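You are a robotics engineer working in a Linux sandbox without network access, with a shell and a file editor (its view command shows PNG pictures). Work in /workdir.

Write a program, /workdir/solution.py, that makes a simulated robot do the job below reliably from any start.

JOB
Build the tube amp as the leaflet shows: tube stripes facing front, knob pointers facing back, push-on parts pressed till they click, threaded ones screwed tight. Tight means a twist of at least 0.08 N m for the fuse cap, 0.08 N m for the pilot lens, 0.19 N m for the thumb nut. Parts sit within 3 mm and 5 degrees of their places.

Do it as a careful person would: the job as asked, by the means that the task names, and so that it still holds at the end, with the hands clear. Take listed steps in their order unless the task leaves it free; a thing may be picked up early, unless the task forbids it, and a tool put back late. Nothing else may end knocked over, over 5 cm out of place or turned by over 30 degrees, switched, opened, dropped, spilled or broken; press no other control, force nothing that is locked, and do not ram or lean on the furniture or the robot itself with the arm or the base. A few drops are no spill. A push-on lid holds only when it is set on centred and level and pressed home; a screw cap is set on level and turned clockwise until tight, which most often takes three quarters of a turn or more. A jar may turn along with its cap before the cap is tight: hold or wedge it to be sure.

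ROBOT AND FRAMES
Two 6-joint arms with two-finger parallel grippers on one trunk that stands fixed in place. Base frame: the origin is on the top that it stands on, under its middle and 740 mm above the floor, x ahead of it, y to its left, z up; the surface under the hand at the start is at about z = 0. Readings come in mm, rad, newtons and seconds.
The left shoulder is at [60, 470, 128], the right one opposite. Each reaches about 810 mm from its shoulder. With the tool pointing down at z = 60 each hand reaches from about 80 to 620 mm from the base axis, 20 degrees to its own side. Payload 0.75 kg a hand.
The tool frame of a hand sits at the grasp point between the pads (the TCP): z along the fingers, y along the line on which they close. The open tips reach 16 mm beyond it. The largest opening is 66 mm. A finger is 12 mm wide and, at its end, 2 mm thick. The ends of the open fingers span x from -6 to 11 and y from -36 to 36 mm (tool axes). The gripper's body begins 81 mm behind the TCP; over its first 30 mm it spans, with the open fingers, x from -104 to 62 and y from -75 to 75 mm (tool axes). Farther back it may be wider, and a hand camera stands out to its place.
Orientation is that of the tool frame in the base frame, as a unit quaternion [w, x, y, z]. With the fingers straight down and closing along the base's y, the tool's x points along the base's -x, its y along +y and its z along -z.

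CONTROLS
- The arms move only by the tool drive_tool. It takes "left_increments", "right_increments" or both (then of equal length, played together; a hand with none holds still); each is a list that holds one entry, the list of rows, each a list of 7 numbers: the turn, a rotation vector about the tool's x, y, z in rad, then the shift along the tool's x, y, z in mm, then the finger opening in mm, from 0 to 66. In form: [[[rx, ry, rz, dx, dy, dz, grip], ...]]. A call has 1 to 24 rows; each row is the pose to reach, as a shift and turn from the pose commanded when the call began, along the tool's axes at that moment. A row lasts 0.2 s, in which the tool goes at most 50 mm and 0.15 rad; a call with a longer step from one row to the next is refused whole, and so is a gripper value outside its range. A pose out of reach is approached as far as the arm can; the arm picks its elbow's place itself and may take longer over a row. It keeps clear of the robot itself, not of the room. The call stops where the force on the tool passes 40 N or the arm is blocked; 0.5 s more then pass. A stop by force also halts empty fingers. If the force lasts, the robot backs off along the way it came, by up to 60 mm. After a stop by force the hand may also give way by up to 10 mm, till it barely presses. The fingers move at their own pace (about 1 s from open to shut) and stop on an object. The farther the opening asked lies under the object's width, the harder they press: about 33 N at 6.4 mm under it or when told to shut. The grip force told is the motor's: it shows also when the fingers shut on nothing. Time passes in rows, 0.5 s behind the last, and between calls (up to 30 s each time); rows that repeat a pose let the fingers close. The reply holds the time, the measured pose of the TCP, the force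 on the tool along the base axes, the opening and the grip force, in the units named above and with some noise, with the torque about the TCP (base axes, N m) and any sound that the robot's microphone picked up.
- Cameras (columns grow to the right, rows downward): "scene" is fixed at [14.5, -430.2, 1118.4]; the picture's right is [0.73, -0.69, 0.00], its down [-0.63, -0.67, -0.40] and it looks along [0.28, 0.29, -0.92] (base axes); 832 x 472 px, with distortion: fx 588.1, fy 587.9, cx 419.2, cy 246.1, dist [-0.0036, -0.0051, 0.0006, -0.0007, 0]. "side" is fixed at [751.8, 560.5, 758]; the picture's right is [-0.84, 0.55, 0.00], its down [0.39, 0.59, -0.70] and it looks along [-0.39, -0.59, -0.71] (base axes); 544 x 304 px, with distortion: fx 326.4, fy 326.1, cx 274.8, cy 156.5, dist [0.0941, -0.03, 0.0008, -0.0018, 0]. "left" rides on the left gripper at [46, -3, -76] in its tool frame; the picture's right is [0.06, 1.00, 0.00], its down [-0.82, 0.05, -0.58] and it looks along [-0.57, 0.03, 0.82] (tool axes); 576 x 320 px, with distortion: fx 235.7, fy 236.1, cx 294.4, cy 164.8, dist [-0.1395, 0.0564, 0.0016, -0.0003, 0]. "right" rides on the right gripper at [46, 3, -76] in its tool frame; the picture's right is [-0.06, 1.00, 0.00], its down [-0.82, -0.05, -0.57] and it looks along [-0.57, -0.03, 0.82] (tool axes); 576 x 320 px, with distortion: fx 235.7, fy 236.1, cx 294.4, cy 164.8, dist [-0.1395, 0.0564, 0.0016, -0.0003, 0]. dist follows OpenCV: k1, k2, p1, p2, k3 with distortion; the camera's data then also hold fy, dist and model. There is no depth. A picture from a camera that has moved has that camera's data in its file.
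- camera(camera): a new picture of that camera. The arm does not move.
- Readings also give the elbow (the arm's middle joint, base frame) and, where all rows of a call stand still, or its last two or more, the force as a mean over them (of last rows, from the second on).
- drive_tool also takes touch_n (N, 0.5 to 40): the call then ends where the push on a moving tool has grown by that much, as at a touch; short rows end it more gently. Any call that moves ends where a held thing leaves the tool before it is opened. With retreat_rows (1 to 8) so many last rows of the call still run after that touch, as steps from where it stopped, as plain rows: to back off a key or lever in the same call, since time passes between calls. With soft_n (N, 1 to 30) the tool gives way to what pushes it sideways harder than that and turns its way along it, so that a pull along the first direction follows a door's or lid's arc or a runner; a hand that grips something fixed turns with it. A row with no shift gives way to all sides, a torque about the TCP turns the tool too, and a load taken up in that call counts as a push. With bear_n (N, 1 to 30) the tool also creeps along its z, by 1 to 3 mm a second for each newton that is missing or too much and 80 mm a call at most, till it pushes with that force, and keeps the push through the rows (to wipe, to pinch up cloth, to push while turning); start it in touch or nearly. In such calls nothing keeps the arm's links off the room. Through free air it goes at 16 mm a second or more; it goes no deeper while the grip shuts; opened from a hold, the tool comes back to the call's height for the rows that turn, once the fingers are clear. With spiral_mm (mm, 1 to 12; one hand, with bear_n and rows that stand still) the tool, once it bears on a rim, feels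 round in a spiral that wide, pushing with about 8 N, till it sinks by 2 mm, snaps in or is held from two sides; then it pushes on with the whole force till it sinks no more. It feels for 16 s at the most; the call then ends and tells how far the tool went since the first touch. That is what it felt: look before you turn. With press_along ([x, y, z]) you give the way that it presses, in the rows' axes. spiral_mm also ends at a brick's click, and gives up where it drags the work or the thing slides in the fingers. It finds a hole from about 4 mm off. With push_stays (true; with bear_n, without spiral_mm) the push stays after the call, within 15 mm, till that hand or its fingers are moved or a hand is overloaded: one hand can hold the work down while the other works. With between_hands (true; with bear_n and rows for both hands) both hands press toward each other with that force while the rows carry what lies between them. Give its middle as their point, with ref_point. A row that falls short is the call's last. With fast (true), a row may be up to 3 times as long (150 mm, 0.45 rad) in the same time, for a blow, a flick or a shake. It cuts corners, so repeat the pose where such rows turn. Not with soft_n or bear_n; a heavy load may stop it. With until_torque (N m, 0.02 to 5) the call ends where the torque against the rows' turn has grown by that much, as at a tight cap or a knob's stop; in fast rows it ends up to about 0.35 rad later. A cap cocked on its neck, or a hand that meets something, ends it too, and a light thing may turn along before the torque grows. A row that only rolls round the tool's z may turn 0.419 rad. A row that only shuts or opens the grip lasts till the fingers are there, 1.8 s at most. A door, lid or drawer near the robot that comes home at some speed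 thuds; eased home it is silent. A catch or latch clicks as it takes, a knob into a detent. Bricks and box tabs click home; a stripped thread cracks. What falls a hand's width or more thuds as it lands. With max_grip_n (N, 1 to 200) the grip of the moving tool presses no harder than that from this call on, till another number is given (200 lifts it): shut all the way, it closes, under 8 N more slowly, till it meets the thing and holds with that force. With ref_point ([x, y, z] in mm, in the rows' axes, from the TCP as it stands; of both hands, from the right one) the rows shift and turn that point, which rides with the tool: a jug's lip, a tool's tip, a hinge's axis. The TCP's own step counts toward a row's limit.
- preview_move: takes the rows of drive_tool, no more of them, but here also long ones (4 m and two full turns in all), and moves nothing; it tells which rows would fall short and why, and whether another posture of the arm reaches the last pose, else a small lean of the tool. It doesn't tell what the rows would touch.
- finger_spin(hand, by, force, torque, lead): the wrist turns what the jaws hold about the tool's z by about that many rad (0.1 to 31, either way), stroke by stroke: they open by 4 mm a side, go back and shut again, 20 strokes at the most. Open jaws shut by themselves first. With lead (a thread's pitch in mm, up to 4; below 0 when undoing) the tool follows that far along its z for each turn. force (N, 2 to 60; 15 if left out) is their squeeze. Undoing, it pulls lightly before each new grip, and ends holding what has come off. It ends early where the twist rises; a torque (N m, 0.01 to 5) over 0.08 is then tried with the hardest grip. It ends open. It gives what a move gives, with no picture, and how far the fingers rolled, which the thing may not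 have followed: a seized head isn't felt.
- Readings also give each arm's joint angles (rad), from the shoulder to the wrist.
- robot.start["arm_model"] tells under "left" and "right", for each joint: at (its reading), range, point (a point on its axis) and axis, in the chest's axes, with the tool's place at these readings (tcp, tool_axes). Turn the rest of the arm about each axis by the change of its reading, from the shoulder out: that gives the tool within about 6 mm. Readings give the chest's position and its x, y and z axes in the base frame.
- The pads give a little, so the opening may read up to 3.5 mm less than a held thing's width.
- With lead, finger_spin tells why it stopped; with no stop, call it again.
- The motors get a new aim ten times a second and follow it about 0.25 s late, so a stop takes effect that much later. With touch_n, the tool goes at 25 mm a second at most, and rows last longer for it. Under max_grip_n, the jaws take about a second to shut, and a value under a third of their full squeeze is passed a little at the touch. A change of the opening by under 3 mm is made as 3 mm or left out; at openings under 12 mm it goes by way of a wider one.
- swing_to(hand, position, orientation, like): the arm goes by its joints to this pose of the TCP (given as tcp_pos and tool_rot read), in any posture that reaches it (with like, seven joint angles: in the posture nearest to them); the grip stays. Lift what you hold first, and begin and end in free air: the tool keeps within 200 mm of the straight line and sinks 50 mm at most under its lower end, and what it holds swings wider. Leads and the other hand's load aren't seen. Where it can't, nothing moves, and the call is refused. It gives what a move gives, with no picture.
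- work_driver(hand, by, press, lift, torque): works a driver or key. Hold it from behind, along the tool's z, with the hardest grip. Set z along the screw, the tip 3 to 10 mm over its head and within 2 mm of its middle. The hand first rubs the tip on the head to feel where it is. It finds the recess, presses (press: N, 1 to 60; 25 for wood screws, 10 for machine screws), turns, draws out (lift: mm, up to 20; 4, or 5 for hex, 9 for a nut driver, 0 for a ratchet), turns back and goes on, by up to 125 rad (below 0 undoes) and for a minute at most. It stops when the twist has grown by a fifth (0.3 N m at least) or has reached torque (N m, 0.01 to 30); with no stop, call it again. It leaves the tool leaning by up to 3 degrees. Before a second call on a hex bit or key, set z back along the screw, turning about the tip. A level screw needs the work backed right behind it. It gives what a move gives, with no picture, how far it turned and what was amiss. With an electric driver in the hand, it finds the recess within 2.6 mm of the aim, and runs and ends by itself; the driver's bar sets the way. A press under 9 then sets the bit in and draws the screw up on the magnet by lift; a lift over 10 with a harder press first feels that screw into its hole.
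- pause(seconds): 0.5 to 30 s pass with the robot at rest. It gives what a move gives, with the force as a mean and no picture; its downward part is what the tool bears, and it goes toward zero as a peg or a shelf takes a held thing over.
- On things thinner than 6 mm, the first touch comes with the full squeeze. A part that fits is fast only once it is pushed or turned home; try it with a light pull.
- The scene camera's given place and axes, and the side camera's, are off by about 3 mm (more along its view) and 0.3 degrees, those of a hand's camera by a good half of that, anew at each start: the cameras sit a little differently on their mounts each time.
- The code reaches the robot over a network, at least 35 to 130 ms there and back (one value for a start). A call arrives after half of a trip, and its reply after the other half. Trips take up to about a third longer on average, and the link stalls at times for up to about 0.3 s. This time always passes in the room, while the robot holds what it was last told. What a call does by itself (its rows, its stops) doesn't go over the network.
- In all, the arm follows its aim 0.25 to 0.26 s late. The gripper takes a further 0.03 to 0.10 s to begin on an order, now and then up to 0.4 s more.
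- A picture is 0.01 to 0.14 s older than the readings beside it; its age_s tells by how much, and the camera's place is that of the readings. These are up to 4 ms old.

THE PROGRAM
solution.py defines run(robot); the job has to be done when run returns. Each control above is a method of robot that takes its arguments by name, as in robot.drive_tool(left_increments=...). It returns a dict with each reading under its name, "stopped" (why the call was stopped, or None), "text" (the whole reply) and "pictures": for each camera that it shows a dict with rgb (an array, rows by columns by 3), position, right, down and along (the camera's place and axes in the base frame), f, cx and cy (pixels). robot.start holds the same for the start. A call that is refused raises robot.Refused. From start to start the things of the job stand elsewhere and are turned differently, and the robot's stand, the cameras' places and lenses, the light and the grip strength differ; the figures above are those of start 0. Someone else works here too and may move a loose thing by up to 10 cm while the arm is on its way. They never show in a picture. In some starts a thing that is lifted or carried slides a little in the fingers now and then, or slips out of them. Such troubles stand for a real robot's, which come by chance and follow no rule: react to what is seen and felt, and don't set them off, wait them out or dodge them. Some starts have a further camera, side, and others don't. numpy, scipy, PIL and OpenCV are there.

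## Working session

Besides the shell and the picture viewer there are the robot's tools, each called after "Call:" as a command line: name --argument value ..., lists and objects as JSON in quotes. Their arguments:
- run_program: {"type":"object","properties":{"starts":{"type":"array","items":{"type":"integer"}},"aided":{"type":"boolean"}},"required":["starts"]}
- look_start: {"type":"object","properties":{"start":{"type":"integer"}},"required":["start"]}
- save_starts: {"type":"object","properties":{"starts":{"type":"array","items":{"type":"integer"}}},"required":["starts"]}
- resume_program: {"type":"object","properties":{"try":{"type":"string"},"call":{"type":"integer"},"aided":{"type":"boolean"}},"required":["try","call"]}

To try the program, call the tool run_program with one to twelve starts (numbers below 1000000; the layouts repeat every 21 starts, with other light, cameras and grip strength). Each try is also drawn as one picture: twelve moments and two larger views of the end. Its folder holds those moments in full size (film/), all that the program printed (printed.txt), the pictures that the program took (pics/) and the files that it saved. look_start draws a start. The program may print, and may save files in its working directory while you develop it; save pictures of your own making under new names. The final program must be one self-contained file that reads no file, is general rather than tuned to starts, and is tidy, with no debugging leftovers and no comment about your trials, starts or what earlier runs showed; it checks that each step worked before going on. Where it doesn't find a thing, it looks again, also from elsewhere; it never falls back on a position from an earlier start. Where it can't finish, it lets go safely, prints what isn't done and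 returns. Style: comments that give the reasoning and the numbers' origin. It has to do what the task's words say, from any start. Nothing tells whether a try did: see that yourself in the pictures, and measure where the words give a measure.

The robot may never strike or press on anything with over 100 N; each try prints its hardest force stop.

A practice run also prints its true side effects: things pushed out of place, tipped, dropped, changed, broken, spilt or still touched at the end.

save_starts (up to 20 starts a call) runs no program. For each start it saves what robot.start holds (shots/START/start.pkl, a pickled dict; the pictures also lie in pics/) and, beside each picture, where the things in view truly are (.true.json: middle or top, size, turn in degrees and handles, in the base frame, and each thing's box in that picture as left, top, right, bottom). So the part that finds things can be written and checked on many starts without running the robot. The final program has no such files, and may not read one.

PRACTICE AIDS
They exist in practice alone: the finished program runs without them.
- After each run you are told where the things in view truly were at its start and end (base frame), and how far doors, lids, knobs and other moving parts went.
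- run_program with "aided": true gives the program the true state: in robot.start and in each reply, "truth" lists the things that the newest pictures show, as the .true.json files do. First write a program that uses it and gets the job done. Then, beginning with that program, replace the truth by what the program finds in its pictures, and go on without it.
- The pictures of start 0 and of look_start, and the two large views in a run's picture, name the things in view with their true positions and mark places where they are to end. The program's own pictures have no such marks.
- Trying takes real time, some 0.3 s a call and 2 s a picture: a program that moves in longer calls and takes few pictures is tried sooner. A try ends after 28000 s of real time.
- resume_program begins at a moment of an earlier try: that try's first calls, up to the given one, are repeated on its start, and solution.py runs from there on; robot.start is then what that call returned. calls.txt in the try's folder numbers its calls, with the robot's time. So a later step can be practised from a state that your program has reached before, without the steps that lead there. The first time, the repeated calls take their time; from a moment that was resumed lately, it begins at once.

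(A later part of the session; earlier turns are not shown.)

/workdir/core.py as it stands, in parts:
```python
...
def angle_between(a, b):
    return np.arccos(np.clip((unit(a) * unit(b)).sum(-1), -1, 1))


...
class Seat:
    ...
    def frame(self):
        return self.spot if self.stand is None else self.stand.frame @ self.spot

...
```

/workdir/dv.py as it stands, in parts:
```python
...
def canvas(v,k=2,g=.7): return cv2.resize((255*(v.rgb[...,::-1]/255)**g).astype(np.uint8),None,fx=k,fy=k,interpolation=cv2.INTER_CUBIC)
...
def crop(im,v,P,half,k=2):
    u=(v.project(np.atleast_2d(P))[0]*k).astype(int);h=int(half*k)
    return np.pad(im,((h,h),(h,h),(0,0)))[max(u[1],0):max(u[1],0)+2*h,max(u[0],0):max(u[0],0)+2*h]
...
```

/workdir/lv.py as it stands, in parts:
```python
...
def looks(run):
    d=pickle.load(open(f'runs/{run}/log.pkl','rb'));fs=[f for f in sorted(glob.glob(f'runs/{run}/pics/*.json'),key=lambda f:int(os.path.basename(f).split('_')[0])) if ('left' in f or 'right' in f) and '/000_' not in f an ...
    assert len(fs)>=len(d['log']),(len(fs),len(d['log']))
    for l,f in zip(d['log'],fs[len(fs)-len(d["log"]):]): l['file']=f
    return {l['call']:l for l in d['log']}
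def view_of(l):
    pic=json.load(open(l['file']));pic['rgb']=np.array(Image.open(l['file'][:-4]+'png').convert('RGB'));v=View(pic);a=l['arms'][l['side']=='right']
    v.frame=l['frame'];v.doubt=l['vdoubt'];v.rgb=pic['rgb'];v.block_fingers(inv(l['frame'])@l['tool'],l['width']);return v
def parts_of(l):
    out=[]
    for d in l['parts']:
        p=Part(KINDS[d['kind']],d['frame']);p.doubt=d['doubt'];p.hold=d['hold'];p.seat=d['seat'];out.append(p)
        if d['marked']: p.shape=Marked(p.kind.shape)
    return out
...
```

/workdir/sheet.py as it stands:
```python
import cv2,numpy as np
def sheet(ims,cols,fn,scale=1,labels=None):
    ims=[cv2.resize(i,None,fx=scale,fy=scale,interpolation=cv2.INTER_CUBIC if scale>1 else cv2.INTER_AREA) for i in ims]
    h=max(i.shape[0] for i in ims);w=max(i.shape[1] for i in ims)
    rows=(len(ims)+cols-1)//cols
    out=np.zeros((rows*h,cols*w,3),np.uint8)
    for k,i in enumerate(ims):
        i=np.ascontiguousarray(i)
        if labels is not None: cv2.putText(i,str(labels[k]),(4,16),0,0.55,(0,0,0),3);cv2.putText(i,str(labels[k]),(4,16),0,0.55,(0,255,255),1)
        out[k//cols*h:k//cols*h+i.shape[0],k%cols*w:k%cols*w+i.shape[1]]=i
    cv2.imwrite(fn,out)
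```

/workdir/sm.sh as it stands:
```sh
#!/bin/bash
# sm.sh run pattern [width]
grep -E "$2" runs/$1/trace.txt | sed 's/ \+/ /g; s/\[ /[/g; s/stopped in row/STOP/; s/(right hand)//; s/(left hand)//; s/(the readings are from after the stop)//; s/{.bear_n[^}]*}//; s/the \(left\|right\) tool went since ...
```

```bash
cd /workdir && cat src/d_shapes.py && ./sm.sh 045_start228 "EXAMINE cap|INSPECT.*capac|FIND_PARTS" 220 | head -80
```

```text
# ------------------------------------------------------------------------------------------------
# What the things look like
# ------------------------------------------------------------------------------------------------
# All sizes come from fitting these models to close hand-camera pictures taken from many sides.

class Printed:
    """A shape whose edges and dots lie on its top, so that the same ones show from anywhere above."""

    def __init__(self, edges, dots=()):
        self.edges, self.dots = np.vstack(edges), np.reshape(dots, (-1, 3))

    def marks(self, eye):
        return self.edges, self.dots

    def sketches(self, frames, eye):
        return frames, self.edges[::1 + len(self.edges) // 150], None


class Turned:
    """A shape that is round about its z. Its origin is the middle of its lower end."""

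    def __init__(self, outline, rims, bends=(), glass=None, paints=(), mark=()):
        """Outline, rims and bends are pairs of z and radius. The outline bounds what is opaque, from the
        bottom up. Rims always show as edges; bends, the soft corners of a dome, only where the sight grazes
        them. Glass is a clear wall: z from, z to and radius. Paints are z, radius and colour of places on
        the surface. The mark is the edges of a stripe or pointer."""
        self.outline = np.array(outline, float)
        self.height = self.outline[-1, 0]
        self.walls = [(*low, *high) for low, high in zip(self.outline, self.outline[1:]) if high[0] - low[0] > 1.4]
        if glass:
            self.walls.append((glass[0], glass[2], glass[1], glass[2]))
        self.rims, self.bends = (np.vstack([np.zeros((0, 7))] + [ring(0, 0, z, r, 0, int(8 + 2.4 * r)) for z, r in circles])
                                 for circles in (rims, bends))
        self.mark = np.vstack(mark) if mark else None
        spots = np.array([(r * np.cos(a), r * np.sin(a), z, PAINTS.index(paint))
                          for z, r, paint in paints for a in rad([-50, -25, 0, 25, 50])])
        # For searching: a fixed number of edge points and painted spots, as seen from every 10 degrees of height.
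        self.edge_table, self.spot_table = [], []
        for angle in rad(np.arange(5, 180, 10)):
            eye = 300 * (np.sin(angle) * X + np.cos(angle) * Z) + self.height / 2 * Z
            edges, shown = self.marks(eye)[0], ~self.covers(spots[:, :3], eye)
            self.edge_table.append(edges[np.linspace(0, len(edges) - 1, 60).astype(int)])
            self.spot_table.append(np.c_[spots[:, :3], np.where(shown, spots[:, 3], -1)])
        self.edge_table, self.spot_table = np.array(self.edge_table), np.array(self.spot_table)

    def facing(self, points, eye, dz):
        """Above zero where the wall dz higher than each point is turned toward the eye."""
        z, radius = points[:, 2] + dz, np.hypot(points[:, 0], points[:, 1])
        slope = (np.interp(z + 0.01, *self.outline.T) - np.interp(z - 0.01, *self.outline.T)) / 0.02
        return (np.c_[points[:, :2], -slope * radius] * (eye - points)).sum(1)

    def covers(self, points, eye):
        """Whether the shape hides these points of its own from the eye."""
        ray = points[..., None, :] + unit(eye - points)[..., None, :] * np.geomspace(1, 70, 16)[:, None]
        radius = np.interp(ray[..., 2], *self.outline.T, left=0, right=0)
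        return (np.hypot(ray[..., 0], ray[..., 1]) < radius - 0.2).any(-1)

    def marks(self, eye):
        """The edges that an eye at this place sees, and no dots."""
        grazed = self.facing(self.bends[:, :3], eye, -0.1) * self.facing(self.bends[:, :3], eye, 0.1) < 0
        edges = [self.rims, self.bends[grazed]]
        for z0, r0, z1, r1 in self.walls:
            graze = (r0 + (r1 - r0) / (z1 - z0) * (eye[2] - z0)) / np.hypot(*eye[:2])
            for side in (-1, 1) * int(abs(graze) < 1):
                a = np.arctan2(eye[1], eye[0]) + side * np.arccos(graze)
                out, count = np.array([np.cos(a), np.sin(a), 0]), int(np.ceil((z1 - z0) / 2.5))
                edges.append(line(r0 * out + z0 * Z, r1 * out + z1 * Z, 0, 2 * count + 1)[1::2])
        edges = np.vstack(edges)
        return edges[~self.covers(edges[:, :3], eye)], np.zeros((0, 3))

    def facing_mark(self, eyes):
        """The cosine of the angle at which these eyes see the mark: a pointer lies on the top, a stripe on the wall."""
        middle = self.mark[:, :3].mean(0)
        return unit(eyes - middle) @ (Z if middle[2] >= self.height else unit(middle * [1, 1, 0]))

    def sketches(self, frames, eye):
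        """The frames turned to face the eye, and the tabled edges and spots for each."""
        x, y, z = np.einsum("ni,nij->jn", eye - place_of(frames), frames[:, :3, :3])
        row = np.minimum(np.arctan2(np.hypot(x, y), z - self.height / 2) // rad(10), 17).astype(int)
        return frames @ turn(Z, np.arctan2(y, x)), self.edge_table[row], self.spot_table[row]


class Marked:
    """A turned shape together with its stripe or pointer, once it is known roughly where that is."""

    def __init__(self, shape):
        self.shape = shape

    def shows(self, eye):
        return bool(self.shape.facing_mark(eye) > 0.3)

    def marks(self, eye):
        edges, dots = self.shape.marks(eye)
        return np.vstack([edges] + [self.shape.mark] * self.shows(eye)), dots


def rectangle(x, y, z, polarity=0, count=25, corner=6):
    """Edge points of a level rectangle with these half sides, without its corners."""
    corners = np.array([(-x, -y, z), (x, -y, z), (x, y, z), (-x, y, z)], float)
    return np.vstack([line(a + corner * unit(b - a), b - corner * unit(b - a), polarity, count)
                      for a, b in zip(corners, np.roll(corners, -1, 0))])


# The chassis's frame lies on the table under the middle octal socket; x runs to the right and y to the back.
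PLATE = 56.0
FUSE_AT, LENS_AT = (-155.0, -82.0), (157.0, -82.0)
KNOBS_AT = [(x, -72.0) for x in (34.0, 73.0, 112.0)]
SMALL_AT = [(x, -60.0) for x in (-104.0, -58.0, -12.0)]
CLAMPS_AT = [(x, 74.0) for x in (-29.0, 29.0)]
OCTALS_AT = [(x, 0.0) for x in (-58.0, 0.0, 58.0)]
POSTS_AT = [(x, 0.0) for x in (-104.0, 104.0)]
FUSE_TOP, LENS_TOP, SHAFT_TOP, SMALL_TOP, CLAMP_TOP, OCTAL_TOP = 79.0, 66.0, 70.0, 64.5, 68.0, 71.0
POST_TOP, STUD_TOP = 160.0, 180.0

CHASSIS = Printed(
    [ring(*at, OCTAL_TOP - 0.55, 17.8, 0, 40) for at in OCTALS_AT]
    + [ring(*at, SMALL_TOP, 12.1, -1) for at in SMALL_AT] + [ring(*at, SMALL_TOP - 1, 6.2, 1, 20) for at in SMALL_AT]
    + [ring(*at, CLAMP_TOP, 15.7, 1, 36) for at in CLAMPS_AT]
    + [ring(*FUSE_AT, FUSE_TOP, 8.9, 0, 20), ring(*LENS_AT, LENS_TOP - 0.4, 10, 0, 20), ring(*LENS_AT, LENS_TOP, 7.5, 0, 20),
       line((-178.8, 105, 53.5), (-178.8, -105, 53.5), -1), line((178.8, -105, 53.5), (178.8, 105, 53.5), -1),
       line((170, 110.1, 52), (-170, 110.1, 52), -1, 40), line((-170, -110.1, 52), (170, -110.1, 52), -1, 40)],
    # Printed dots round the knob shafts, and the octal sockets' pin holes but for the two beside the keyway.
    [(x + 16.2 * np.sin(a), y + 16.2 * np.cos(a), PLATE) for x, y in KNOBS_AT for a in rad(np.arange(-135, 136, 27))]
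    + [(x + 8.9 * np.cos(a), y + 8.9 * np.sin(a), OCTAL_TOP) for x, y in OCTALS_AT for a in rad(np.arange(-22.5, 203, 45))])
CHASSIS_BODY = box((-184, 184), (-110, 110), (0, PLATE))
CHASSIS_FITTINGS = (
    [box((side * 88, side * 171), (63, 96), (PLATE, PLATE + 62)) for side in (-1, 1)]
    + [box((side * 99, side * 160), (50, 108), (PLATE, PLATE + 54)) for side in (-1, 1)]
    + [cylinder(*at, (PLATE, POST_TOP), 7) for at in POSTS_AT] + [cylinder(*at, (POST_TOP, STUD_TOP), 3) for at in POSTS_AT]
    + [cylinder(*at, (PLATE, OCTAL_TOP), 18) for at in OCTALS_AT] + [cylinder(*at, (PLATE, SMALL_TOP), 12) for at in SMALL_AT]
    + [cylinder(*at, (PLATE, CLAMP_TOP), 18) for at in CLAMPS_AT] + [cylinder(*at, (PLATE, SHAFT_TOP), 3) for at in KNOBS_AT]
    + [cylinder(*FUSE_AT, (PLATE, FUSE_TOP), 9), cylinder(*LENS_AT, (PLATE, LENS_TOP), 10)])

# Two boards hold the parts: one has rings for the tubes, the other rings for fuse and lens and rests for the guard.
BOARD_TOP = 8.0
BOARD_BODY = box((-126, 126), (-99, 99), (0, BOARD_TOP))
SMALL_RINGS, BIG_RINGS = ([(x, y) for y in (-62.0, 0.0, 62.0)] for x in (-96.0, -32.0))
FUSE_RING, LENS_RING = (90.0, 68.0), (90.0, 12.0)
TUBE_BOARD = Printed([rectangle(126, 99, BOARD_TOP, 0, 30)] + [ring(*at, 16.3, r, 0, 10) for at in SMALL_RINGS for r in (6.3, 13.4)]
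                     + [ring(*at, 23.5, r, 0, 10) for at in BIG_RINGS for r in (4.3, 17.9)])
TUBE_BOARD_FITTINGS = [cylinder(*at, (0, 16), 13.5) for at in SMALL_RINGS] + [cylinder(*at, (0, 23.5), 18) for at in BIG_RINGS]
KNOB_BOARD = Printed([rectangle(126, 99, BOARD_TOP, 0, 30), ring(*FUSE_RING, 30, 8.9, 0, 20), ring(*FUSE_RING, 30, 3.7, 0, 10),
                      ring(*LENS_RING, 16, 10.4, 0, 20), ring(*LENS_RING, 16, 6.4, 0, 14)])
KNOB_BOARD_FITTINGS = ([cylinder(*FUSE_RING, (0, 30), 9), cylinder(*LENS_RING, (0, 16), 10.5)]
                       + [box((x - 6, x + 6), (-90, -30), (0, 20)) for x in (-65, 65)])

# The leaflet stands on a wedge, 422 wide, and leans back by 28 degrees. Its frame lies at the middle of its foot.
LEAN = turn(Y, rad(28))
LEAFLET = Printed([moved_edges(LEAN, edges) for edges in (line((0, 205, 1), (0, -205, 1), -1, 60),
                                                          line((0, 211, 10), (0, 211, 200)), line((0, -211, 10), (0, -211, 200)))])
LEAFLET_BODY = box((0, 150), (-213, 213), (-80, 310)).moved(LEAN)


def octal_tube(height, base):
    """A big tube: spigot, base with its stripe, and in the glass a mica disc, the anode and a mirror dome."""
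    dome = [(height - 8, 13.4), (height - 4, 11.2)]
    return Turned([(0, 4), (14, 4), (14, 15.8), (34, 15.8), (34, 4), (42, 4), (42, 13), (42.6, 13), (42.6, 7),
                   (height - 12.3, 7), (height - 12.3, 14.2), *dome, (height + 0.8, 0)],
                  [(14, 15.8), (34, 15.8), (42.6, 13), (42.6, 7), (height - 12.3, 14.2)], dome, (34, height - 11, 14.3),
                  [(20, 15.8, base), (28, 15.8, base), (52, 7, "dark"), (height - 22, 7, "dark")],
                  [line((3.1, -16.1, 17), (3.1, -16.1, 32), -1, 10), line((-3.1, -16.1, 32), (-3.1, -16.1, 17), -1, 10)])


GUARD_BODY, GUARD_PITCH = box((-118, 118), (-23, 23), (0, 8)), 12
LENS_DOME = [(20.3, 8.3), (22.7, 6.9), (24.1, 3.9)]
SMALL_DOME = [(46.4, 10), (50.8, 7.6)]
CAN = [(0, 12.5), (1, 13.5), (75, 13.5), (76, 12.5)]
SHAPES = {
    "fuse cap": Turned([(0, 3), (21.3, 3), (21.3, 12.1), (35, 12.1)], [(0, 3), (21.3, 12.1), (35, 12.1)],
                       paints=[(2, 3, "glint"), (19, 3, "glint"), (28, 12.1, "grey"), (35, 6, "grey")]),
    "pilot lens": Turned([(0, 6), (7, 6), (7, 11.7), (18, 11.7), (18, 9.1), *LENS_DOME, (24.6, 0)],
                         [(0, 6), (7, 6), (7, 11.7), (18, 11.7), (18, 9.1)], LENS_DOME,
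                         paints=[(*at, "green") for at in LENS_DOME] + [(3, 6, "glint"), (12, 11.7, "glint")]),
    "knob": Turned([(0, 12.5), (2, 12.5), (2, 10.9), (18, 10.3)], [(0, 3.2), (1, 12.5), (18, 10.3)],
                   paints=[(0, 8, "dark"), (1, 12.5, "dark"), (7, 10.7, "dark"), (13, 10.5, "dark"), (18, 7, "grey")],
                   # So many points, because the pointer's edges are far clearer than the black outline.
                   mark=[line((1.3, 1.5, 18.7), (1.3, 10, 18.7), -1, 100), line((-1.3, 10, 18.7), (-1.3, 1.5, 18.7), -1, 100)]),
    "small tube": Turned([(0, 1), (14, 1), (14, 9.3), (14.5, 9.3), (14.5, 5.1), (43.6, 5.1), (43.6, 10.3), *SMALL_DOME, (54.7, 0)],
                         [(14.5, 9.3), (14.5, 5.1), (43.6, 10.3)], SMALL_DOME, (7, 45, 10.5),
                         [(z, 5.1, "dark") for z in (19, 26, 33)] + [(52.5, 4, "grey")]),
    "shield": Turned([(0, 14.8), (10, 14.8), (13, 14.3), (60.2, 14.3), (62, 13)], [(0, 14.8), (0, 13.5), (62, 13), (62, 6.7)],
                     [(60.2, 14.3)], paints=[(z, 14.3, "red") for z in (15, 31, 47)] + [(62, 10, "red")]),
    "capacitor": Turned(CAN, [(76, 10.4)], CAN, paints=[(z, 13.5, "blue") for z in (15, 38, 61)] + [(0, 6, "blue"), (76, 6, "grey")]),
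    "power tube": octal_tube(92, "dark"),
    "rectifier": octal_tube(84, "orange"),
    "guard": Printed([rectangle(118, 23, 8, 0, 20)] + [ring(x, 0, 8, 3.6, 0, 14) for x in (-104, 104)]
                     + [line((x + 2.6 * side, -14 * side, 8.4), (x + 2.6 * side, 14 * side, 8.4), -1, 4)
                        for x in np.arange(-78, 79, GUARD_PITCH) for side in (-1, 1)]),
    "thumb nut": Turned([(0, 7), (4, 7), (4, 12.8), (14, 12.8)], [(0, 3.1), (0, 7), (4, 12.8), (14, 12.8), (14, 3.1)],
                        paints=[(4, 10, "brass"), (9, 12.8, "brass"), (14, 10, "brass"), (14, 6, "brass")]),
}


[121] FIND_PARTS missing [] guard@[352. -463. 27.] ax[-0. 0. 100.] rectifier@[307. 303. 67.] ax[-1. -0. 100.] pilot lens@[445. -395. 26.] ax[-38. 2. 92.] fuse cap@[374. -414. 21.] ax[7. -100. 6.]
[153] FIND_PARTS missing [] fuse cap@[444. -343. 30.] ax[-20. -21. 96.]
[162] FIND_PARTS missing [] fuse cap@[358. -354. 22.] ax[22. -97. 13.]
[378] FIND_PARTS missing [] fuse cap@[388. -391. 17.] ax[8. -1. -100.]
[1008] EXAMINE capacitor v2 [160, 5, 100]
[1008] INSPECT capacitor@[399. 332. 21.] ax[53. -85. -0.] TRUE-est [-0.5 0.2 0.6] tilt 90/90
[1040] EXAMINE capacitor v2 [155, 6, 100]
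[1040] INSPECT capacitor@[398. 334. 22.] ax[-53. 85. -0.] TRUE-est [0.7 -1.2 0.3] tilt 90/90
[1096] EXAMINE capacitor v2 [103, 50, 100]
[1100] EXAMINE capacitor v3 [91, 53, 100]
[1103] EXAMINE capacitor v4 [93, 53, 100]
[1105] EXAMINE capacitor v5 [94, 55, 100]
[1105] INSPECT TROUBLE the capacitor@[394. -50. 96.] ax[2. -13. 99.] TRUE-est [-0.5 0.4 -2. ] tilt 180/8
[1123] FIND_PARTS missing [] capacitor@[377. -69. 125.] ax[-12. -4. -99.]
[1128] EXAMINE capacitor v2 [70, 9, 100]
[1131] EXAMINE capacitor v3 [95, 2, 100]
[1134] EXAMINE capacitor v4 [112, 48, 100]
[1134] INSPECT capacitor@[394. -50. 95.] ax[-0. -0. 100.] TRUE-est [-0.8 0.6 -0.7] tilt 180/0
[1138] EXAMINE capacitor v2 [102, 49, 100]
[1140] EXAMINE capacitor v3 [112, 48, 100]
[1140] INSPECT capacitor@[393. -50. 94.] ax[11. -10. 99.] TRUE-est [-0. -0.2 -0.4] tilt 180/8
[1189] EXAMINE capacitor v2 [113, 53, 100]
[1189] INSPECT capacitor@[394. -52. 97.] ax[5. -13. 99.] TRUE-est [-1.3 1.1 -2.8] tilt 180/8
[1194] EXAMINE capacitor v2 [121, 52, 100]
[1194] INSPECT capacitor@[394. -51. 94.] ax[-0. 0. 100.] TRUE-est [-0.6 0.2 -0.5] tilt 180/0
[1239] EXAMINE capacitor v2 [104, 53, 100]
[1242] EXAMINE capacitor v3 [96, 54, 100]
[1246] EXAMINE capacitor v4 [107, 55, 100]
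[1249] EXAMINE capacitor v5 [115, 49, 100]
[1249] INSPECT capacitor@[395. -49. 94.] ax[-3. -8. 100.] TRUE-est [-0.9 -1.2 0.1] tilt 180/5
[1254] EXAMINE capacitor v2 [119, 48, 100]
[1254] INSPECT capacitor@[395. -51. 94.] ax[0. -0. 100.] TRUE-est [-0.7 -0.2 -0.5] tilt 180/0
[1303] EXAMINE capacitor v2 [104, 49, 100]
[1305] EXAMINE capacitor v3 [98, 47, 100]
[1309] EXAMINE capacitor v4 [103, 48, 100]
[1312] EXAMINE capacitor v5 [102, 50, 100]
[1312] INSPECT capacitor@[394. -50. 94.] ax[-4. -7. 100.] TRUE-est [-1.9 -1.1 0.4] tilt 180/5
[1316] EXAMINE capacitor v2 [104, 54, 100]
[1319] EXAMINE capacitor v3 [94, 54, 100]
[1321] EXAMINE capacitor v4 [93, 47, 100]
[1323] EXAMINE capacitor v5 [90, 49, 100]
[1323] INSPECT TROUBLE the capacitor@[394. -49. 93.] ax[-1. -11. 99.] TRUE-est [-1.8 -1.7 1. ] tilt 180/6
[1342] FIND_PARTS missing ['capacitor'] 
[1342] FIND_PARTS missing ['capacitor'] 
[1342] FIND_PARTS missing ['capacitor'] 
[1396] FIND_PARTS missing ['capacitor'] 
[1396] FIND_PARTS missing ['capacitor'] 
[1396] FIND_PARTS missing ['capacitor'] 
[1469] FIND_PARTS missing ['capacitor'] 
[1469] FIND_PARTS missing ['capacitor'] 
[1469] FIND_PARTS missing ['capacitor'] 
[1476] EXAMINE capacitor v2 [166, 10, 100]
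[1476] INSPECT capacitor@[364. 276. 23.] ax[-87. -50. -0.] TRUE-est [-0.3 -0.1 -0.6] tilt 90/90
[1503] EXAMINE capacitor v2 [160, 12, 100]
[1503] INSPECT capacitor@[364. 276. 23.] ax[-86. -51. 0.] TRUE-est [0.2 -0. -0.6] tilt 90/90
[1525] EXAMINE capacitor v2 [155, 16, 100]
[1525] INSPECT capacitor@[79. 173. 15.] ax[50. -86. -0.] TRUE-est [0.2 0.7 -0.7] tilt 90/90
[1562] FIND_PARTS missing ['capacitor'] 
[1562] FIND_PARTS missing ['capacitor'] 
[1562] FIND_PARTS missing ['capacitor'] 
[1613] FIND_PARTS missing ['capacitor'] 
[1613] FIND_PARTS missing ['capacitor'] 
[1613] FIND_PARTS missing ['capacitor'] 
[1683] FIND_PARTS missing [] capacitor@[390. -65. 112.] ax[3. -1. -100.]
[1689] EXAMINE capacitor v2 [103, 1, 100]
[1691] EXAMINE capacitor v3 [104, 49, 100]
[1694] EXAMINE capacitor v4 [101, 44, 100]
[1697] EXAMINE capacitor v5 [106, 47, 100]
[1697] INSPECT capacitor@[394. -50. 94.] ax[-0. 0. 100.] TRUE-est [-1. -0.6 -0.4] tilt 180/0
[1703] EXAMINE capacitor v2 [101, 49, 100]
[1706] EXAMINE capacitor v3 [96, 53, 100]
[1708] EXAMINE capacitor v4 [114, 45, 100]
[1708] INSPECT capacitor@[393. -51. 93.] ax[-0. -0. 100.] TRUE-est [-0.5 -0.3 1.2] tilt 180/0
[1756] EXAMINE capacitor v2 [102, 49, 100]
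[1758] EXAMINE capacitor v3 [91, 46, 100]
[1760] EXAMINE capacitor v4 [95, 49, 100]
[1763] EXAMINE capacitor v5 [92, 49, 100]
[1763] INSPECT TROUBLE the capacitor@[394. -50. 96.] ax[-0. -16. 99.] TRUE-est [-1. 0.4 -2.3] tilt 180/9
[1782] FIND_PARTS missing [] capacitor@[395. -66. 104.] ax[-1. -0. 100.]
[1787] EXAMINE capacitor v2 [114, 48, 100]
```

```bash
cd /workdir && cat src/c_view.py && cat lv.py t106.py
```

```text
# ------------------------------------------------------------------------------------------------
# Pictures, and fitting the edges of a model to them
# ------------------------------------------------------------------------------------------------

PAINTS = ("red", "blue", "green", "orange", "brass", "grey", "dark", "glint")


def paint_maps(rgb):
    """Which of the paints each pixel may be, a bit for each. Ratios of colours don't change with the light: the grey table has
    about 0.1 for log red/green and -0.13 for log blue/green in every camera, the boards' wood 0.33 and -0.43."""
    red, green, blue = np.moveaxis(cv2.GaussianBlur(np.log(rgb + 12), (0, 0), 0.8), -1, 0)
    warm, cold = red - green, blue - green
    grey, dark = (warm < 0.45) & (np.abs(cold + 0.1) < 0.21), (warm < 0.6) & (cold < 0.1) & (green < np.log(65))
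    glint = cv2.dilate(np.abs(cv2.Laplacian(blue, -1)), np.ones((3, 3))) > 0.1
    return np.packbits([warm > 0.7, cold > 0.2, (warm < -0.15) & (cold < -0.2), (warm > 0.48) & (cold < -0.3),
                        (np.abs(warm - 0.27) < 0.37) & (cold < -0.6), grey, dark, glint], 0, bitorder="little")[0]


def ring(x, y, z, radius, polarity=0, count=28):
    """Edge points of a level circle. An edge point is a row of position, tangent and polarity:
    +1 where the picture gets lighter outward, -1 where darker, 0 where that depends on the light."""
    a = np.linspace(0, 2 * np.pi, count, endpoint=False)
    c, s, zero = np.cos(a), np.sin(a), np.zeros(count)
    return np.c_[x + radius * c, y + radius * s, z + zero, -s, c, zero, polarity + zero]


def line(start, end, polarity=0, count=25):
    """Edge points of a straight line; "outward" is to its right, seen from above."""
    tangent = unit(np.subtract(end, start, dtype=float))
    return np.c_[np.linspace(start, end, count), np.tile(tangent, (count, 1)), np.full(count, polarity)]


def moved_edges(frame, edges):
    return np.c_[apply(frame, edges[:, :3]), edges[:, 3:6] @ frame[:3, :3].T, edges[:, 6]]


def camera_pose(picture):
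    axes = np.array([picture["right"], picture["down"], picture["along"]], float).T
    return pose(picture["position"], rotation(rotation_vector(axes)))


class View:
    """A picture with its lens and the camera's pose in the world."""

    def __init__(self, picture):
        self.frame = camera_pose(picture)
        self.joints, self.tracked = None, False  # for a hand's camera: its arm's posture, and whether it made out the chassis
        rgb = np.asarray(picture["rgb"], np.float32)
        self.height, self.width = rgb.shape[:2]
        self.focal = np.array([picture["f"], picture.get("fy", picture["f"])], float)
        self.centre = np.array([picture["cx"], picture["cy"]], float)
        self.dist = np.array(picture.get("dist", np.zeros(5)), float)
        self.blocked = np.zeros(rgb.shape[:2], bool)
        # In logarithms an edge is as strong in the shade as in the light; the 25 keeps the grain of black down.
        self.log, self.paints = cv2.GaussianBlur(np.log(rgb + 25), (0, 0), 0.7), paint_maps(rgb)
        self.doubt = spread(0.3, 3)  # of the camera's pose
        self.known_slopes = {}

    @property
    def eye(self):
        return place_of(self.frame)

    def pixels(self, local):
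        """Pixels of points given in the camera's axes; far outside the picture if they can't be seen."""
        depth = np.maximum(local[..., 2], 1e-3)
        x, y = local[..., 0] / depth, local[..., 1] / depth
        k1, k2, p1, p2, k3 = self.dist
        r2 = np.minimum(x * x + y * y, 4.0)  # the lens polynomial holds only within the picture
        gain = 1 + r2 * (k1 + r2 * (k2 + r2 * k3))
        bent = np.stack([x * gain + 2 * p1 * x * y + p2 * (r2 + 2 * x * x),
                         y * gain + 2 * p2 * x * y + p1 * (r2 + 2 * y * y)], -1)
        return np.clip(bent * self.focal + self.centre, -5000, 5000)

    def project(self, points, frame=None):
        frame = self.frame if frame is None else frame
        return self.pixels((points - frame[..., None, :3, 3]) @ frame[..., :3, :3])

    def lookup(self, image, uv):
        """The image's values at the nearest pixels."""
        return image[np.clip(np.rint(uv[..., 1]), 0, self.height - 1).astype(int),
                     np.clip(np.rint(uv[..., 0]), 0, self.width - 1).astype(int)]

    def shows(self, uv):
        """Whether these pixels are in the picture and not covered by the hand's own fingers."""
        inside = (uv > 2).all(-1) & (uv[..., 0] < self.width - 3) & (uv[..., 1] < self.height - 3)
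        return inside & ~self.lookup(self.blocked, uv)

    def sees(self, points, solids=(), grow=0.0):
        seen = self.shows(self.project(points))
        for solid in solids:
            seen[seen] = ~solid.hides(points[seen], self.eye, grow)
        return seen

    def block_fingers(self, tool_in_camera, opening):
        """Masks the fingers, with three pixels to spare for the camera's mounting error."""
        mask = np.zeros(self.blocked.shape, np.uint8)
        for side in (-1, 1):
            rings = np.array([[(x, side * (opening / 2 + y), z) for x in (x0, x1) for y in (inner, outer)]
                              for z, x0, x1, inner, outer in FINGER])
            steps = np.linspace(rings[:-1], rings[1:], 5, axis=1).reshape(-1, 4, 3)
            for corners in np.concatenate([steps[:-1], steps[1:]], 1):
                local = apply(tool_in_camera, corners)
                if local[:, 2].min() > 5:
                    cv2.fillConvexPoly(mask, cv2.convexHull(np.rint(self.pixels(local)).astype(np.int32)), 1)
        self.blocked = cv2.dilate(mask, np.ones((7, 7), np.uint8)) > 0

    def normals(self, edges, frame=None):
        """Pixels of the edge points and the picture's directions across the edges."""
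        uv = self.project(edges[..., :3], frame)
        along = unit(self.project(edges[..., :3] + 0.2 * edges[..., 3:6], frame) - uv)
        return uv, np.stack([-along[..., 1], along[..., 0]], -1)

    def slopes(self, blur):
        """The direction of the strongest change of colour at each pixel, at full length only for clear edges."""
        if blur not in self.known_slopes:
            smooth = cv2.GaussianBlur(self.log, (0, 0), blur)
            both = np.stack([cv2.Sobel(smooth, -1, 1, 0), cv2.Sobel(smooth, -1, 0, 1)], -1) / 8
            channel = (both ** 2).sum(-1).argmax(-1)
            best = np.take_along_axis(both, channel[..., None, None], 2)[:, :, 0]
            best /= norm(best, axis=-1, keepdims=True) + 0.02
            best[self.blocked] = best[[0, -1]] = best[:, [0, -1]] = 0
            self.known_slopes[blur] = best.astype(np.float16)  # dozens of views are kept at a time
        return self.known_slopes[blur]

    def agreement(self, slopes, uv, across, polarity):
        """About 1 for an edge point on a picture's edge of its direction, about 0 anywhere else."""
        slope = self.lookup(slopes, uv).astype(float)
        crossing = (slope * across).sum(-1)
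        return np.where(polarity == 0, 2.75 * np.abs(crossing) - 1.75 * norm(slope, axis=-1), crossing * polarity)

    def find_edges(self, edges, reach):
        """Seeks each edge point across its edge, preferring near ones. Gives which were found, where, and the normals."""
        uv, across = self.normals(edges)
        steps = np.arange(-reach - 1, reach + 1.01, 0.5)
        grid = (uv[:, None] + steps[:, None] * across[:, None]).astype(np.float32)
        profile = cv2.remap(self.log, grid[..., 0], grid[..., 1], cv2.INTER_CUBIC, borderMode=cv2.BORDER_REPLICATE)
        change = profile[:, 2:] - profile[:, :-2]
        strength = norm(change, axis=2) * (change.sum(2) * edges[:, 6:7] >= 0)
        before, here, after, steps = strength[:, :-2], strength[:, 1:-1], strength[:, 2:], steps[2:-2]
        score = np.where((here > before) & (here >= after), np.minimum(here, 0.25), 0) * np.exp(-0.85 * (steps / reach) ** 2)
        best = np.arange(len(edges)), score.argmax(1)
        fraction = 0.25 * (before[best] - after[best]) / np.minimum(before[best] - 2 * here[best] + after[best], -1e-6)
        found = score[best] > 0.035
        return found, (uv + (steps[best[1]] + fraction)[:, None] * across)[found], across[found]

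    def find_dots(self, points, reach):
        """Seeks small dark dots. Gives which were found, and where."""
        grey = cv2.transform(self.log, np.full((1, 3), 1 / 3))
        darkness = cv2.GaussianBlur(grey, (0, 0), 2.2) - cv2.GaussianBlur(grey, (0, 0), 0.6)
        steps = np.arange(-reach, reach + 0.01, 0.25)
        offsets = np.stack(np.meshgrid(steps, steps), -1).reshape(-1, 2)
        grid = (self.project(points)[:, None] + offsets).astype(np.float32)
        values = cv2.remap(darkness, grid[..., 0], grid[..., 1], cv2.INTER_CUBIC)
        best = values.argmax(1)
        found = (np.abs(offsets[best]).max(1) < reach) & (values.max(1) > 0.025)
        return found, grid[np.arange(len(points)), best][found]


def likeness(view, shape, frames, blur):
    """For each of a stack of poses: how well the shape's edges and paints agree with the picture, from 0
    to about 1, and what share of it is in the picture."""
    frames, edges, spots = shape.sketches(frames, view.eye)
    cameras = inv(frames) @ view.frame
    uv, across = view.normals(edges, cameras)
    shown = view.shows(uv)
    score = (view.agreement(view.slopes(blur), uv, across, edges[..., 6]) * shown).sum(-1) / (shown.sum(-1) + 1)
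    if spots is not None:
        uv, paint = view.project(spots[..., :3], cameras), spots[..., 3].astype(int)
        counted = view.shows(uv) & (paint >= 0)
        right = (view.lookup(view.paints, uv) >> paint) % 2 == 1
        score = (0.15 + 0.85 * score) * (0.25 + 0.75 * ((right & counted).sum(-1) + 0.7) / (counted.sum(-1) + 1))
    return score, shown.mean(-1)


def robust_step(residuals, size, prior_offset, prior_weight, scale, noise=1.0):
    """One Gauss-Newton step for `size` unknowns with a prior, in which far-off residuals count little.
    residuals(step) gives pixels for a stack of steps. Returns the step and the information in the residuals."""
    table = residuals(np.vstack([np.zeros(size), 1e-4 * np.eye(size)]))
    slope = (table[0] - table[1:]).T / 1e-4
    weight = 1 / (1 + (table[0] / scale) ** 2) / noise ** 2
    information = slope.T @ (slope * weight[:, None])
    return np.linalg.solve(information + prior_weight,
                           slope.T @ (weight * table[0]) - prior_weight @ prior_offset), information


@dataclass
class Fit:
    frame: np.ndarray
    information: np.ndarray  # what the picture alone tells on the frame's twist
    hits: int  # marks that lie on the picture's own
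    share: float

    def alone(self, prior, covariance):
        """Takes the prior out of the fit again. Gives the twist that the picture alone speaks for, and its covariance."""
        noise = inv(self.information + 1e-3 * inv(covariance))
        return noise @ (self.information + inv(covariance)) @ twist_between(prior, self.frame), noise


def fit(view, shape, prior, covariance, solids=()):
    """Moves a shape from its prior pose till its edges and dots meet the picture's. None if too little of it is in view."""
    def visible(frame):
        edges, dots = shape.marks(apply(inv(frame), [view.eye])[0])
        places = apply(frame, dots)
        near = norm(places - view.eye, axis=1) < 1.25 * view.focal[0]  # farther dots are under 2 px
        return edges[view.sees(apply(frame, edges[:, :3]), solids)], dots[near & view.sees(places, solids)]

    def cameras(frame, twists):
        return inv(nudged(frame, twists)) @ view.frame

    weight, (edges, dots) = inv(covariance), visible(prior)
    if len(edges) < 20:
        return None

    # The less is known, the more poses are drawn from the prior; each is also slid across the picture.
    some = edges[::1 + len(edges) // 200]
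    draws = np.random.default_rng(0).multivariate_normal(np.zeros(6), covariance, 300)
    blur = np.median(np.std(view.project(some[:, :3], cameras(prior, draws[:30])), axis=0).max(-1))
    draws = np.vstack([np.zeros(6), draws[:int(np.clip(blur ** 2, 0, 300))]])
    reach = int(np.clip(2 * blur, 4, 12)) // 2 * 2
    slides, starts = np.mgrid[-reach:reach + 1:2, -reach:reach + 1:2].reshape(2, -1).T, []
    for draw, uv, across in zip(draws, *view.normals(some, cameras(prior, draws))):
        score = view.agreement(view.slopes(1.3), uv + slides[:, None], across, some[:, 6]).mean(-1)
        starts.append((score.max(), nudged(prior, draw), uv + slides[score.argmax()]))

    fits = []
    for _, frame, wanted in sorted(starts, key=lambda start: -start[0])[:4]:
        step, _ = robust_step(lambda d: (wanted - view.project(some[:, :3], cameras(frame, d))).reshape(len(d), -1),
                              6, twist_between(prior, frame), weight, 1e3)
        frame = nudged(frame, step)
        for reach in (4, 3, 2, 2):
            edges, dots = visible(frame)
            if len(edges) < 20:
                break
            on_edge, edge_uv, across = view.find_edges(moved_edges(frame, edges), reach)
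            on_dot, dot_uv = view.find_dots(apply(frame, dots), min(reach, 3)) if len(dots) else ([], np.zeros((0, 2)))

            def residuals(d):
                frames = cameras(frame, d)
                return np.hstack([((edge_uv - view.project(edges[on_edge, :3], frames)) * across).sum(-1),
                                  1.5 * (dot_uv - view.project(dots[on_dot], frames)).reshape(len(d), -1)])
            for _ in range(3):
                step, information = robust_step(residuals, 6, twist_between(prior, frame), weight, 0.3 * reach)
                frame = nudged(frame, step)
        else:
            hits = int((np.abs(residuals(np.zeros((1, 6)))) < 0.8).sum())
            fits.append(Fit(frame, information, hits, hits / (len(edges) + 2 * len(dots))))
    return max(fits, key=lambda found: found.hits, default=None)


# lv.py run call [call...] : pictures of looks with the model drawn in
import sys,json,pickle,os
from dv import *
from sheet import sheet
from PIL import Image
def looks(run):
    d=pickle.load(open(f'runs/{run}/log.pkl','rb'));fs=[f for f in sorted(glob.glob(f'runs/{run}/pics/*.json'),key=lambda f:int(os.path.basename(f).split('_')[0])) if ('left' in f or 'right' in f) and '/000_' not in f and 'true' not in f]
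    assert len(fs)>=len(d['log']),(len(fs),len(d['log']))
    for l,f in zip(d['log'],fs[len(fs)-len(d["log"]):]): l['file']=f
    return {l['call']:l for l in d['log']}
def view_of(l):
    pic=json.load(open(l['file']));pic['rgb']=np.array(Image.open(l['file'][:-4]+'png').convert('RGB'));v=View(pic);a=l['arms'][l['side']=='right']
    v.frame=l['frame'];v.doubt=l['vdoubt'];v.rgb=pic['rgb'];v.block_fingers(inv(l['frame'])@l['tool'],l['width']);return v
def parts_of(l):
    out=[]
    for d in l['parts']:
        p=Part(KINDS[d['kind']],d['frame']);p.doubt=d['doubt'];p.hold=d['hold'];p.seat=d['seat'];out.append(p)
        if d['marked']: p.shape=Marked(p.kind.shape)
    return out
def draw(l,k=2,half=None,over=True):
    v=view_of(l);im=canvas(v,k);P=parts_of(l)
    if over:
        for p in P:
            if norm(p.core-v.eye)<330: e,_=p.shape.marks(apply(inv(p.frame),[v.eye])[0]);mark(im,v,apply(p.frame,e[:,:3]),(0,255,0),k,r=0 if k<3 else 1)
        f=l['stands'][0][0];mark(im,v,apply(f,CHASSIS.edges[:,:3]),(0,255,255),k,r=0)
    if half: im=crop(im,v,l['tool'][:3,3]+10*l['tool'][:3,2] if not isinstance(half,tuple) else half[1],half if not isinstance(half,tuple) else half[0],k)
    return im
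if __name__=='__main__':
    L=looks(sys.argv[1]);half=int(sys.argv[2]);cs=[int(a) for a in sys.argv[3:]];k=3 if half and half<70 else 2 if half else 1
    sheet([draw(L[c],k if half else 2,half) for c in cs],min(len(cs),4 if half else 2),'v/a.png',1 if half else .7,[str(c) for c in cs])
# twin discrimination for the big tubes on logged inspections
from lv import *


from core import *
class R:
    class Refused(Exception): pass
    def __init__(s): s.start=pickle.load(open('shots/0/start.pkl','rb'))
def cell_of(l):
    c=Cell(R());c.unseen=[]
    for s,(f,d) in zip((c.chassis,*c.boards,c.leaflet),l['stands']): s.frame,s.doubt=f,d
    c.parts=[]
    for d in l['parts']:
        p=Part(KINDS[d['kind']],d['frame']);p.doubt=d['doubt'].copy();p.sure=d['sure'];c.parts.append(p)
        if d['seat'] is not None: p.seat=c.seats[d['seat']];p.seat.part=p;p.seat.fast=True
    return c
def vw(l):
    pic=json.load(open(l['file']));pic['rgb']=np.array(Image.open(l['file'][:-4]+'png').convert('RGB'));v=View(pic)
    v.frame=l['frame'];v.doubt=l['vdoubt'];v.rgb=pic['rgb'];v.block_fingers(inv(l['frame'])@l['tool'],l['width']);return v
def inspections(run,pat):
    L=looks(run);keys=sorted(L);n=0
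    for line in open(f'runs/{run}/trace.txt'):
        m=re.match(r'\[(\d+)\] EXAMINE (.*) v(\d+)',line)
        if m: n=int(m[3])
        m=re.match(r'\[(\d+)\] INSPECT (TROUBLE the )?('+pat+r')@\[(.*?)\]',line)
        if m:
            i=keys.index(int(m[1]));ls=[L[k] for k in keys[i-n+1:i+1]];yield int(m[1]),m[3],np.array(m[4].split(),float),ls
if __name__=='__main__':
  for run in sys.argv[1:]:
    out=[]
    for call,name,at,ls in inspections(run,'power tube|rectifier'):
        c=cell_of(ls[-1]);p=min([p for p in c.parts if p.kind.name==name],key=lambda p:norm(p.core-at))
        if p.sure: continue
        V=[vw(l) for l in ls];s=c.examine(p,V)[0];t=p.taken_for(KINDS[p.kind.twin]);c.parts[c.parts.index(p)]=t;s2=c.examine(t,V)[0]
        out.append(f'{name[0]} v{len(V)} {s:.2f}/{s2:.2f}')
    print(run,*out,sep='  ',flush=True)
```

```bash
cd /workdir && grep -E "look " runs/045_start228/trace.txt | awk -F'[][]' '$2>1000 && $2<1145 {printf "%s ", $2}'; echo; cat > t110.py <<'EOF'
# crops of inspections of a kind
from t106 import *
run=sys.argv[1];kind=sys.argv[2];cs=[int(a) for a in sys.argv[3:]]
L=looks(run);ims=[]
for cc in cs:
    l=L[cc];v=view_of(l);P=[p for p in parts_of(l) if p.kind.name==kind]
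    p=min(P,key=lambda p:angle_between(p.core-v.eye,v.frame[:3,2]))
    im=canvas(v,3);ims.append(crop(im,v,p.core,75,3))
sheet(ims,min(len(cs),4),'v/a.png',1,[str(c) for c in cs])
EOF
sed -n 1,40p dv.py
```

```text
1003 1006 1008 1010 1017 1019 1027 1035 1038 1040 1042 1051 1053 1069 1087 1093 1096 1100 1103 1105 1110 1112 1114 1119 1121 1123 1125 1128 1131 1134 1136 1138 1140 1142 
# offline drawing helpers
from core import *
import pickle,time,glob,sys,re
from sheet import sheet
np.set_printoptions(precision=2,suppress=True,linewidth=170)
def _u(): pass
def canvas(v,k=2,g=.7): return cv2.resize((255*(v.rgb[...,::-1]/255)**g).astype(np.uint8),None,fx=k,fy=k,interpolation=cv2.INTER_CUBIC)
def mark(im,v,P,c=(0,255,0),k=2,r=1):
    for u in v.project(np.atleast_2d(P)[:,:3]):
        if r: cv2.circle(im,tuple(((u+.5)*k-.5).round().astype(int)),r,c,-1)
        else:
            x,y=((u+.5)*k-.5).round().astype(int)
            if 0<=y<im.shape[0] and 0<=x<im.shape[1]: im[y,x]=c
def wire(s):
    h=s.half
    if s.round: P=np.vstack([ring(0,0,z,h[0],0,40)[:,:3] for z in(-h[2],h[2])])
    else:
        P=[]
        for a in range(3):
            for sg in itertools.product((-1,1),repeat=2):
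                t=np.linspace(-1,1,int(h[a]/1.5)+2);P.append(np.insert(np.tile(sg,(len(t),1)).astype(float),a,t,1)*h)
        P=np.vstack(P)
    return apply(s.frame,P)
def crop(im,v,P,half,k=2):
    u=(v.project(np.atleast_2d(P))[0]*k).astype(int);h=int(half*k)
    return np.pad(im,((h,h),(h,h),(0,0)))[max(u[1],0):max(u[1],0)+2*h,max(u[0],0):max(u[0],0)+2*h]
def readpose(l,h):
    q=l[h+'_tool_rot'];return pose(l[h+'_tcp_pos'],Rotation.from_quat([*q[1:],q[0]]).as_matrix())
```

```bash
cd /workdir && python3 t110.py 045_start228 capacitor 1006 1008 1038 1040 1093 1096 1100 1103 1105 1131 1134 1138
```

```text
(no output)
```

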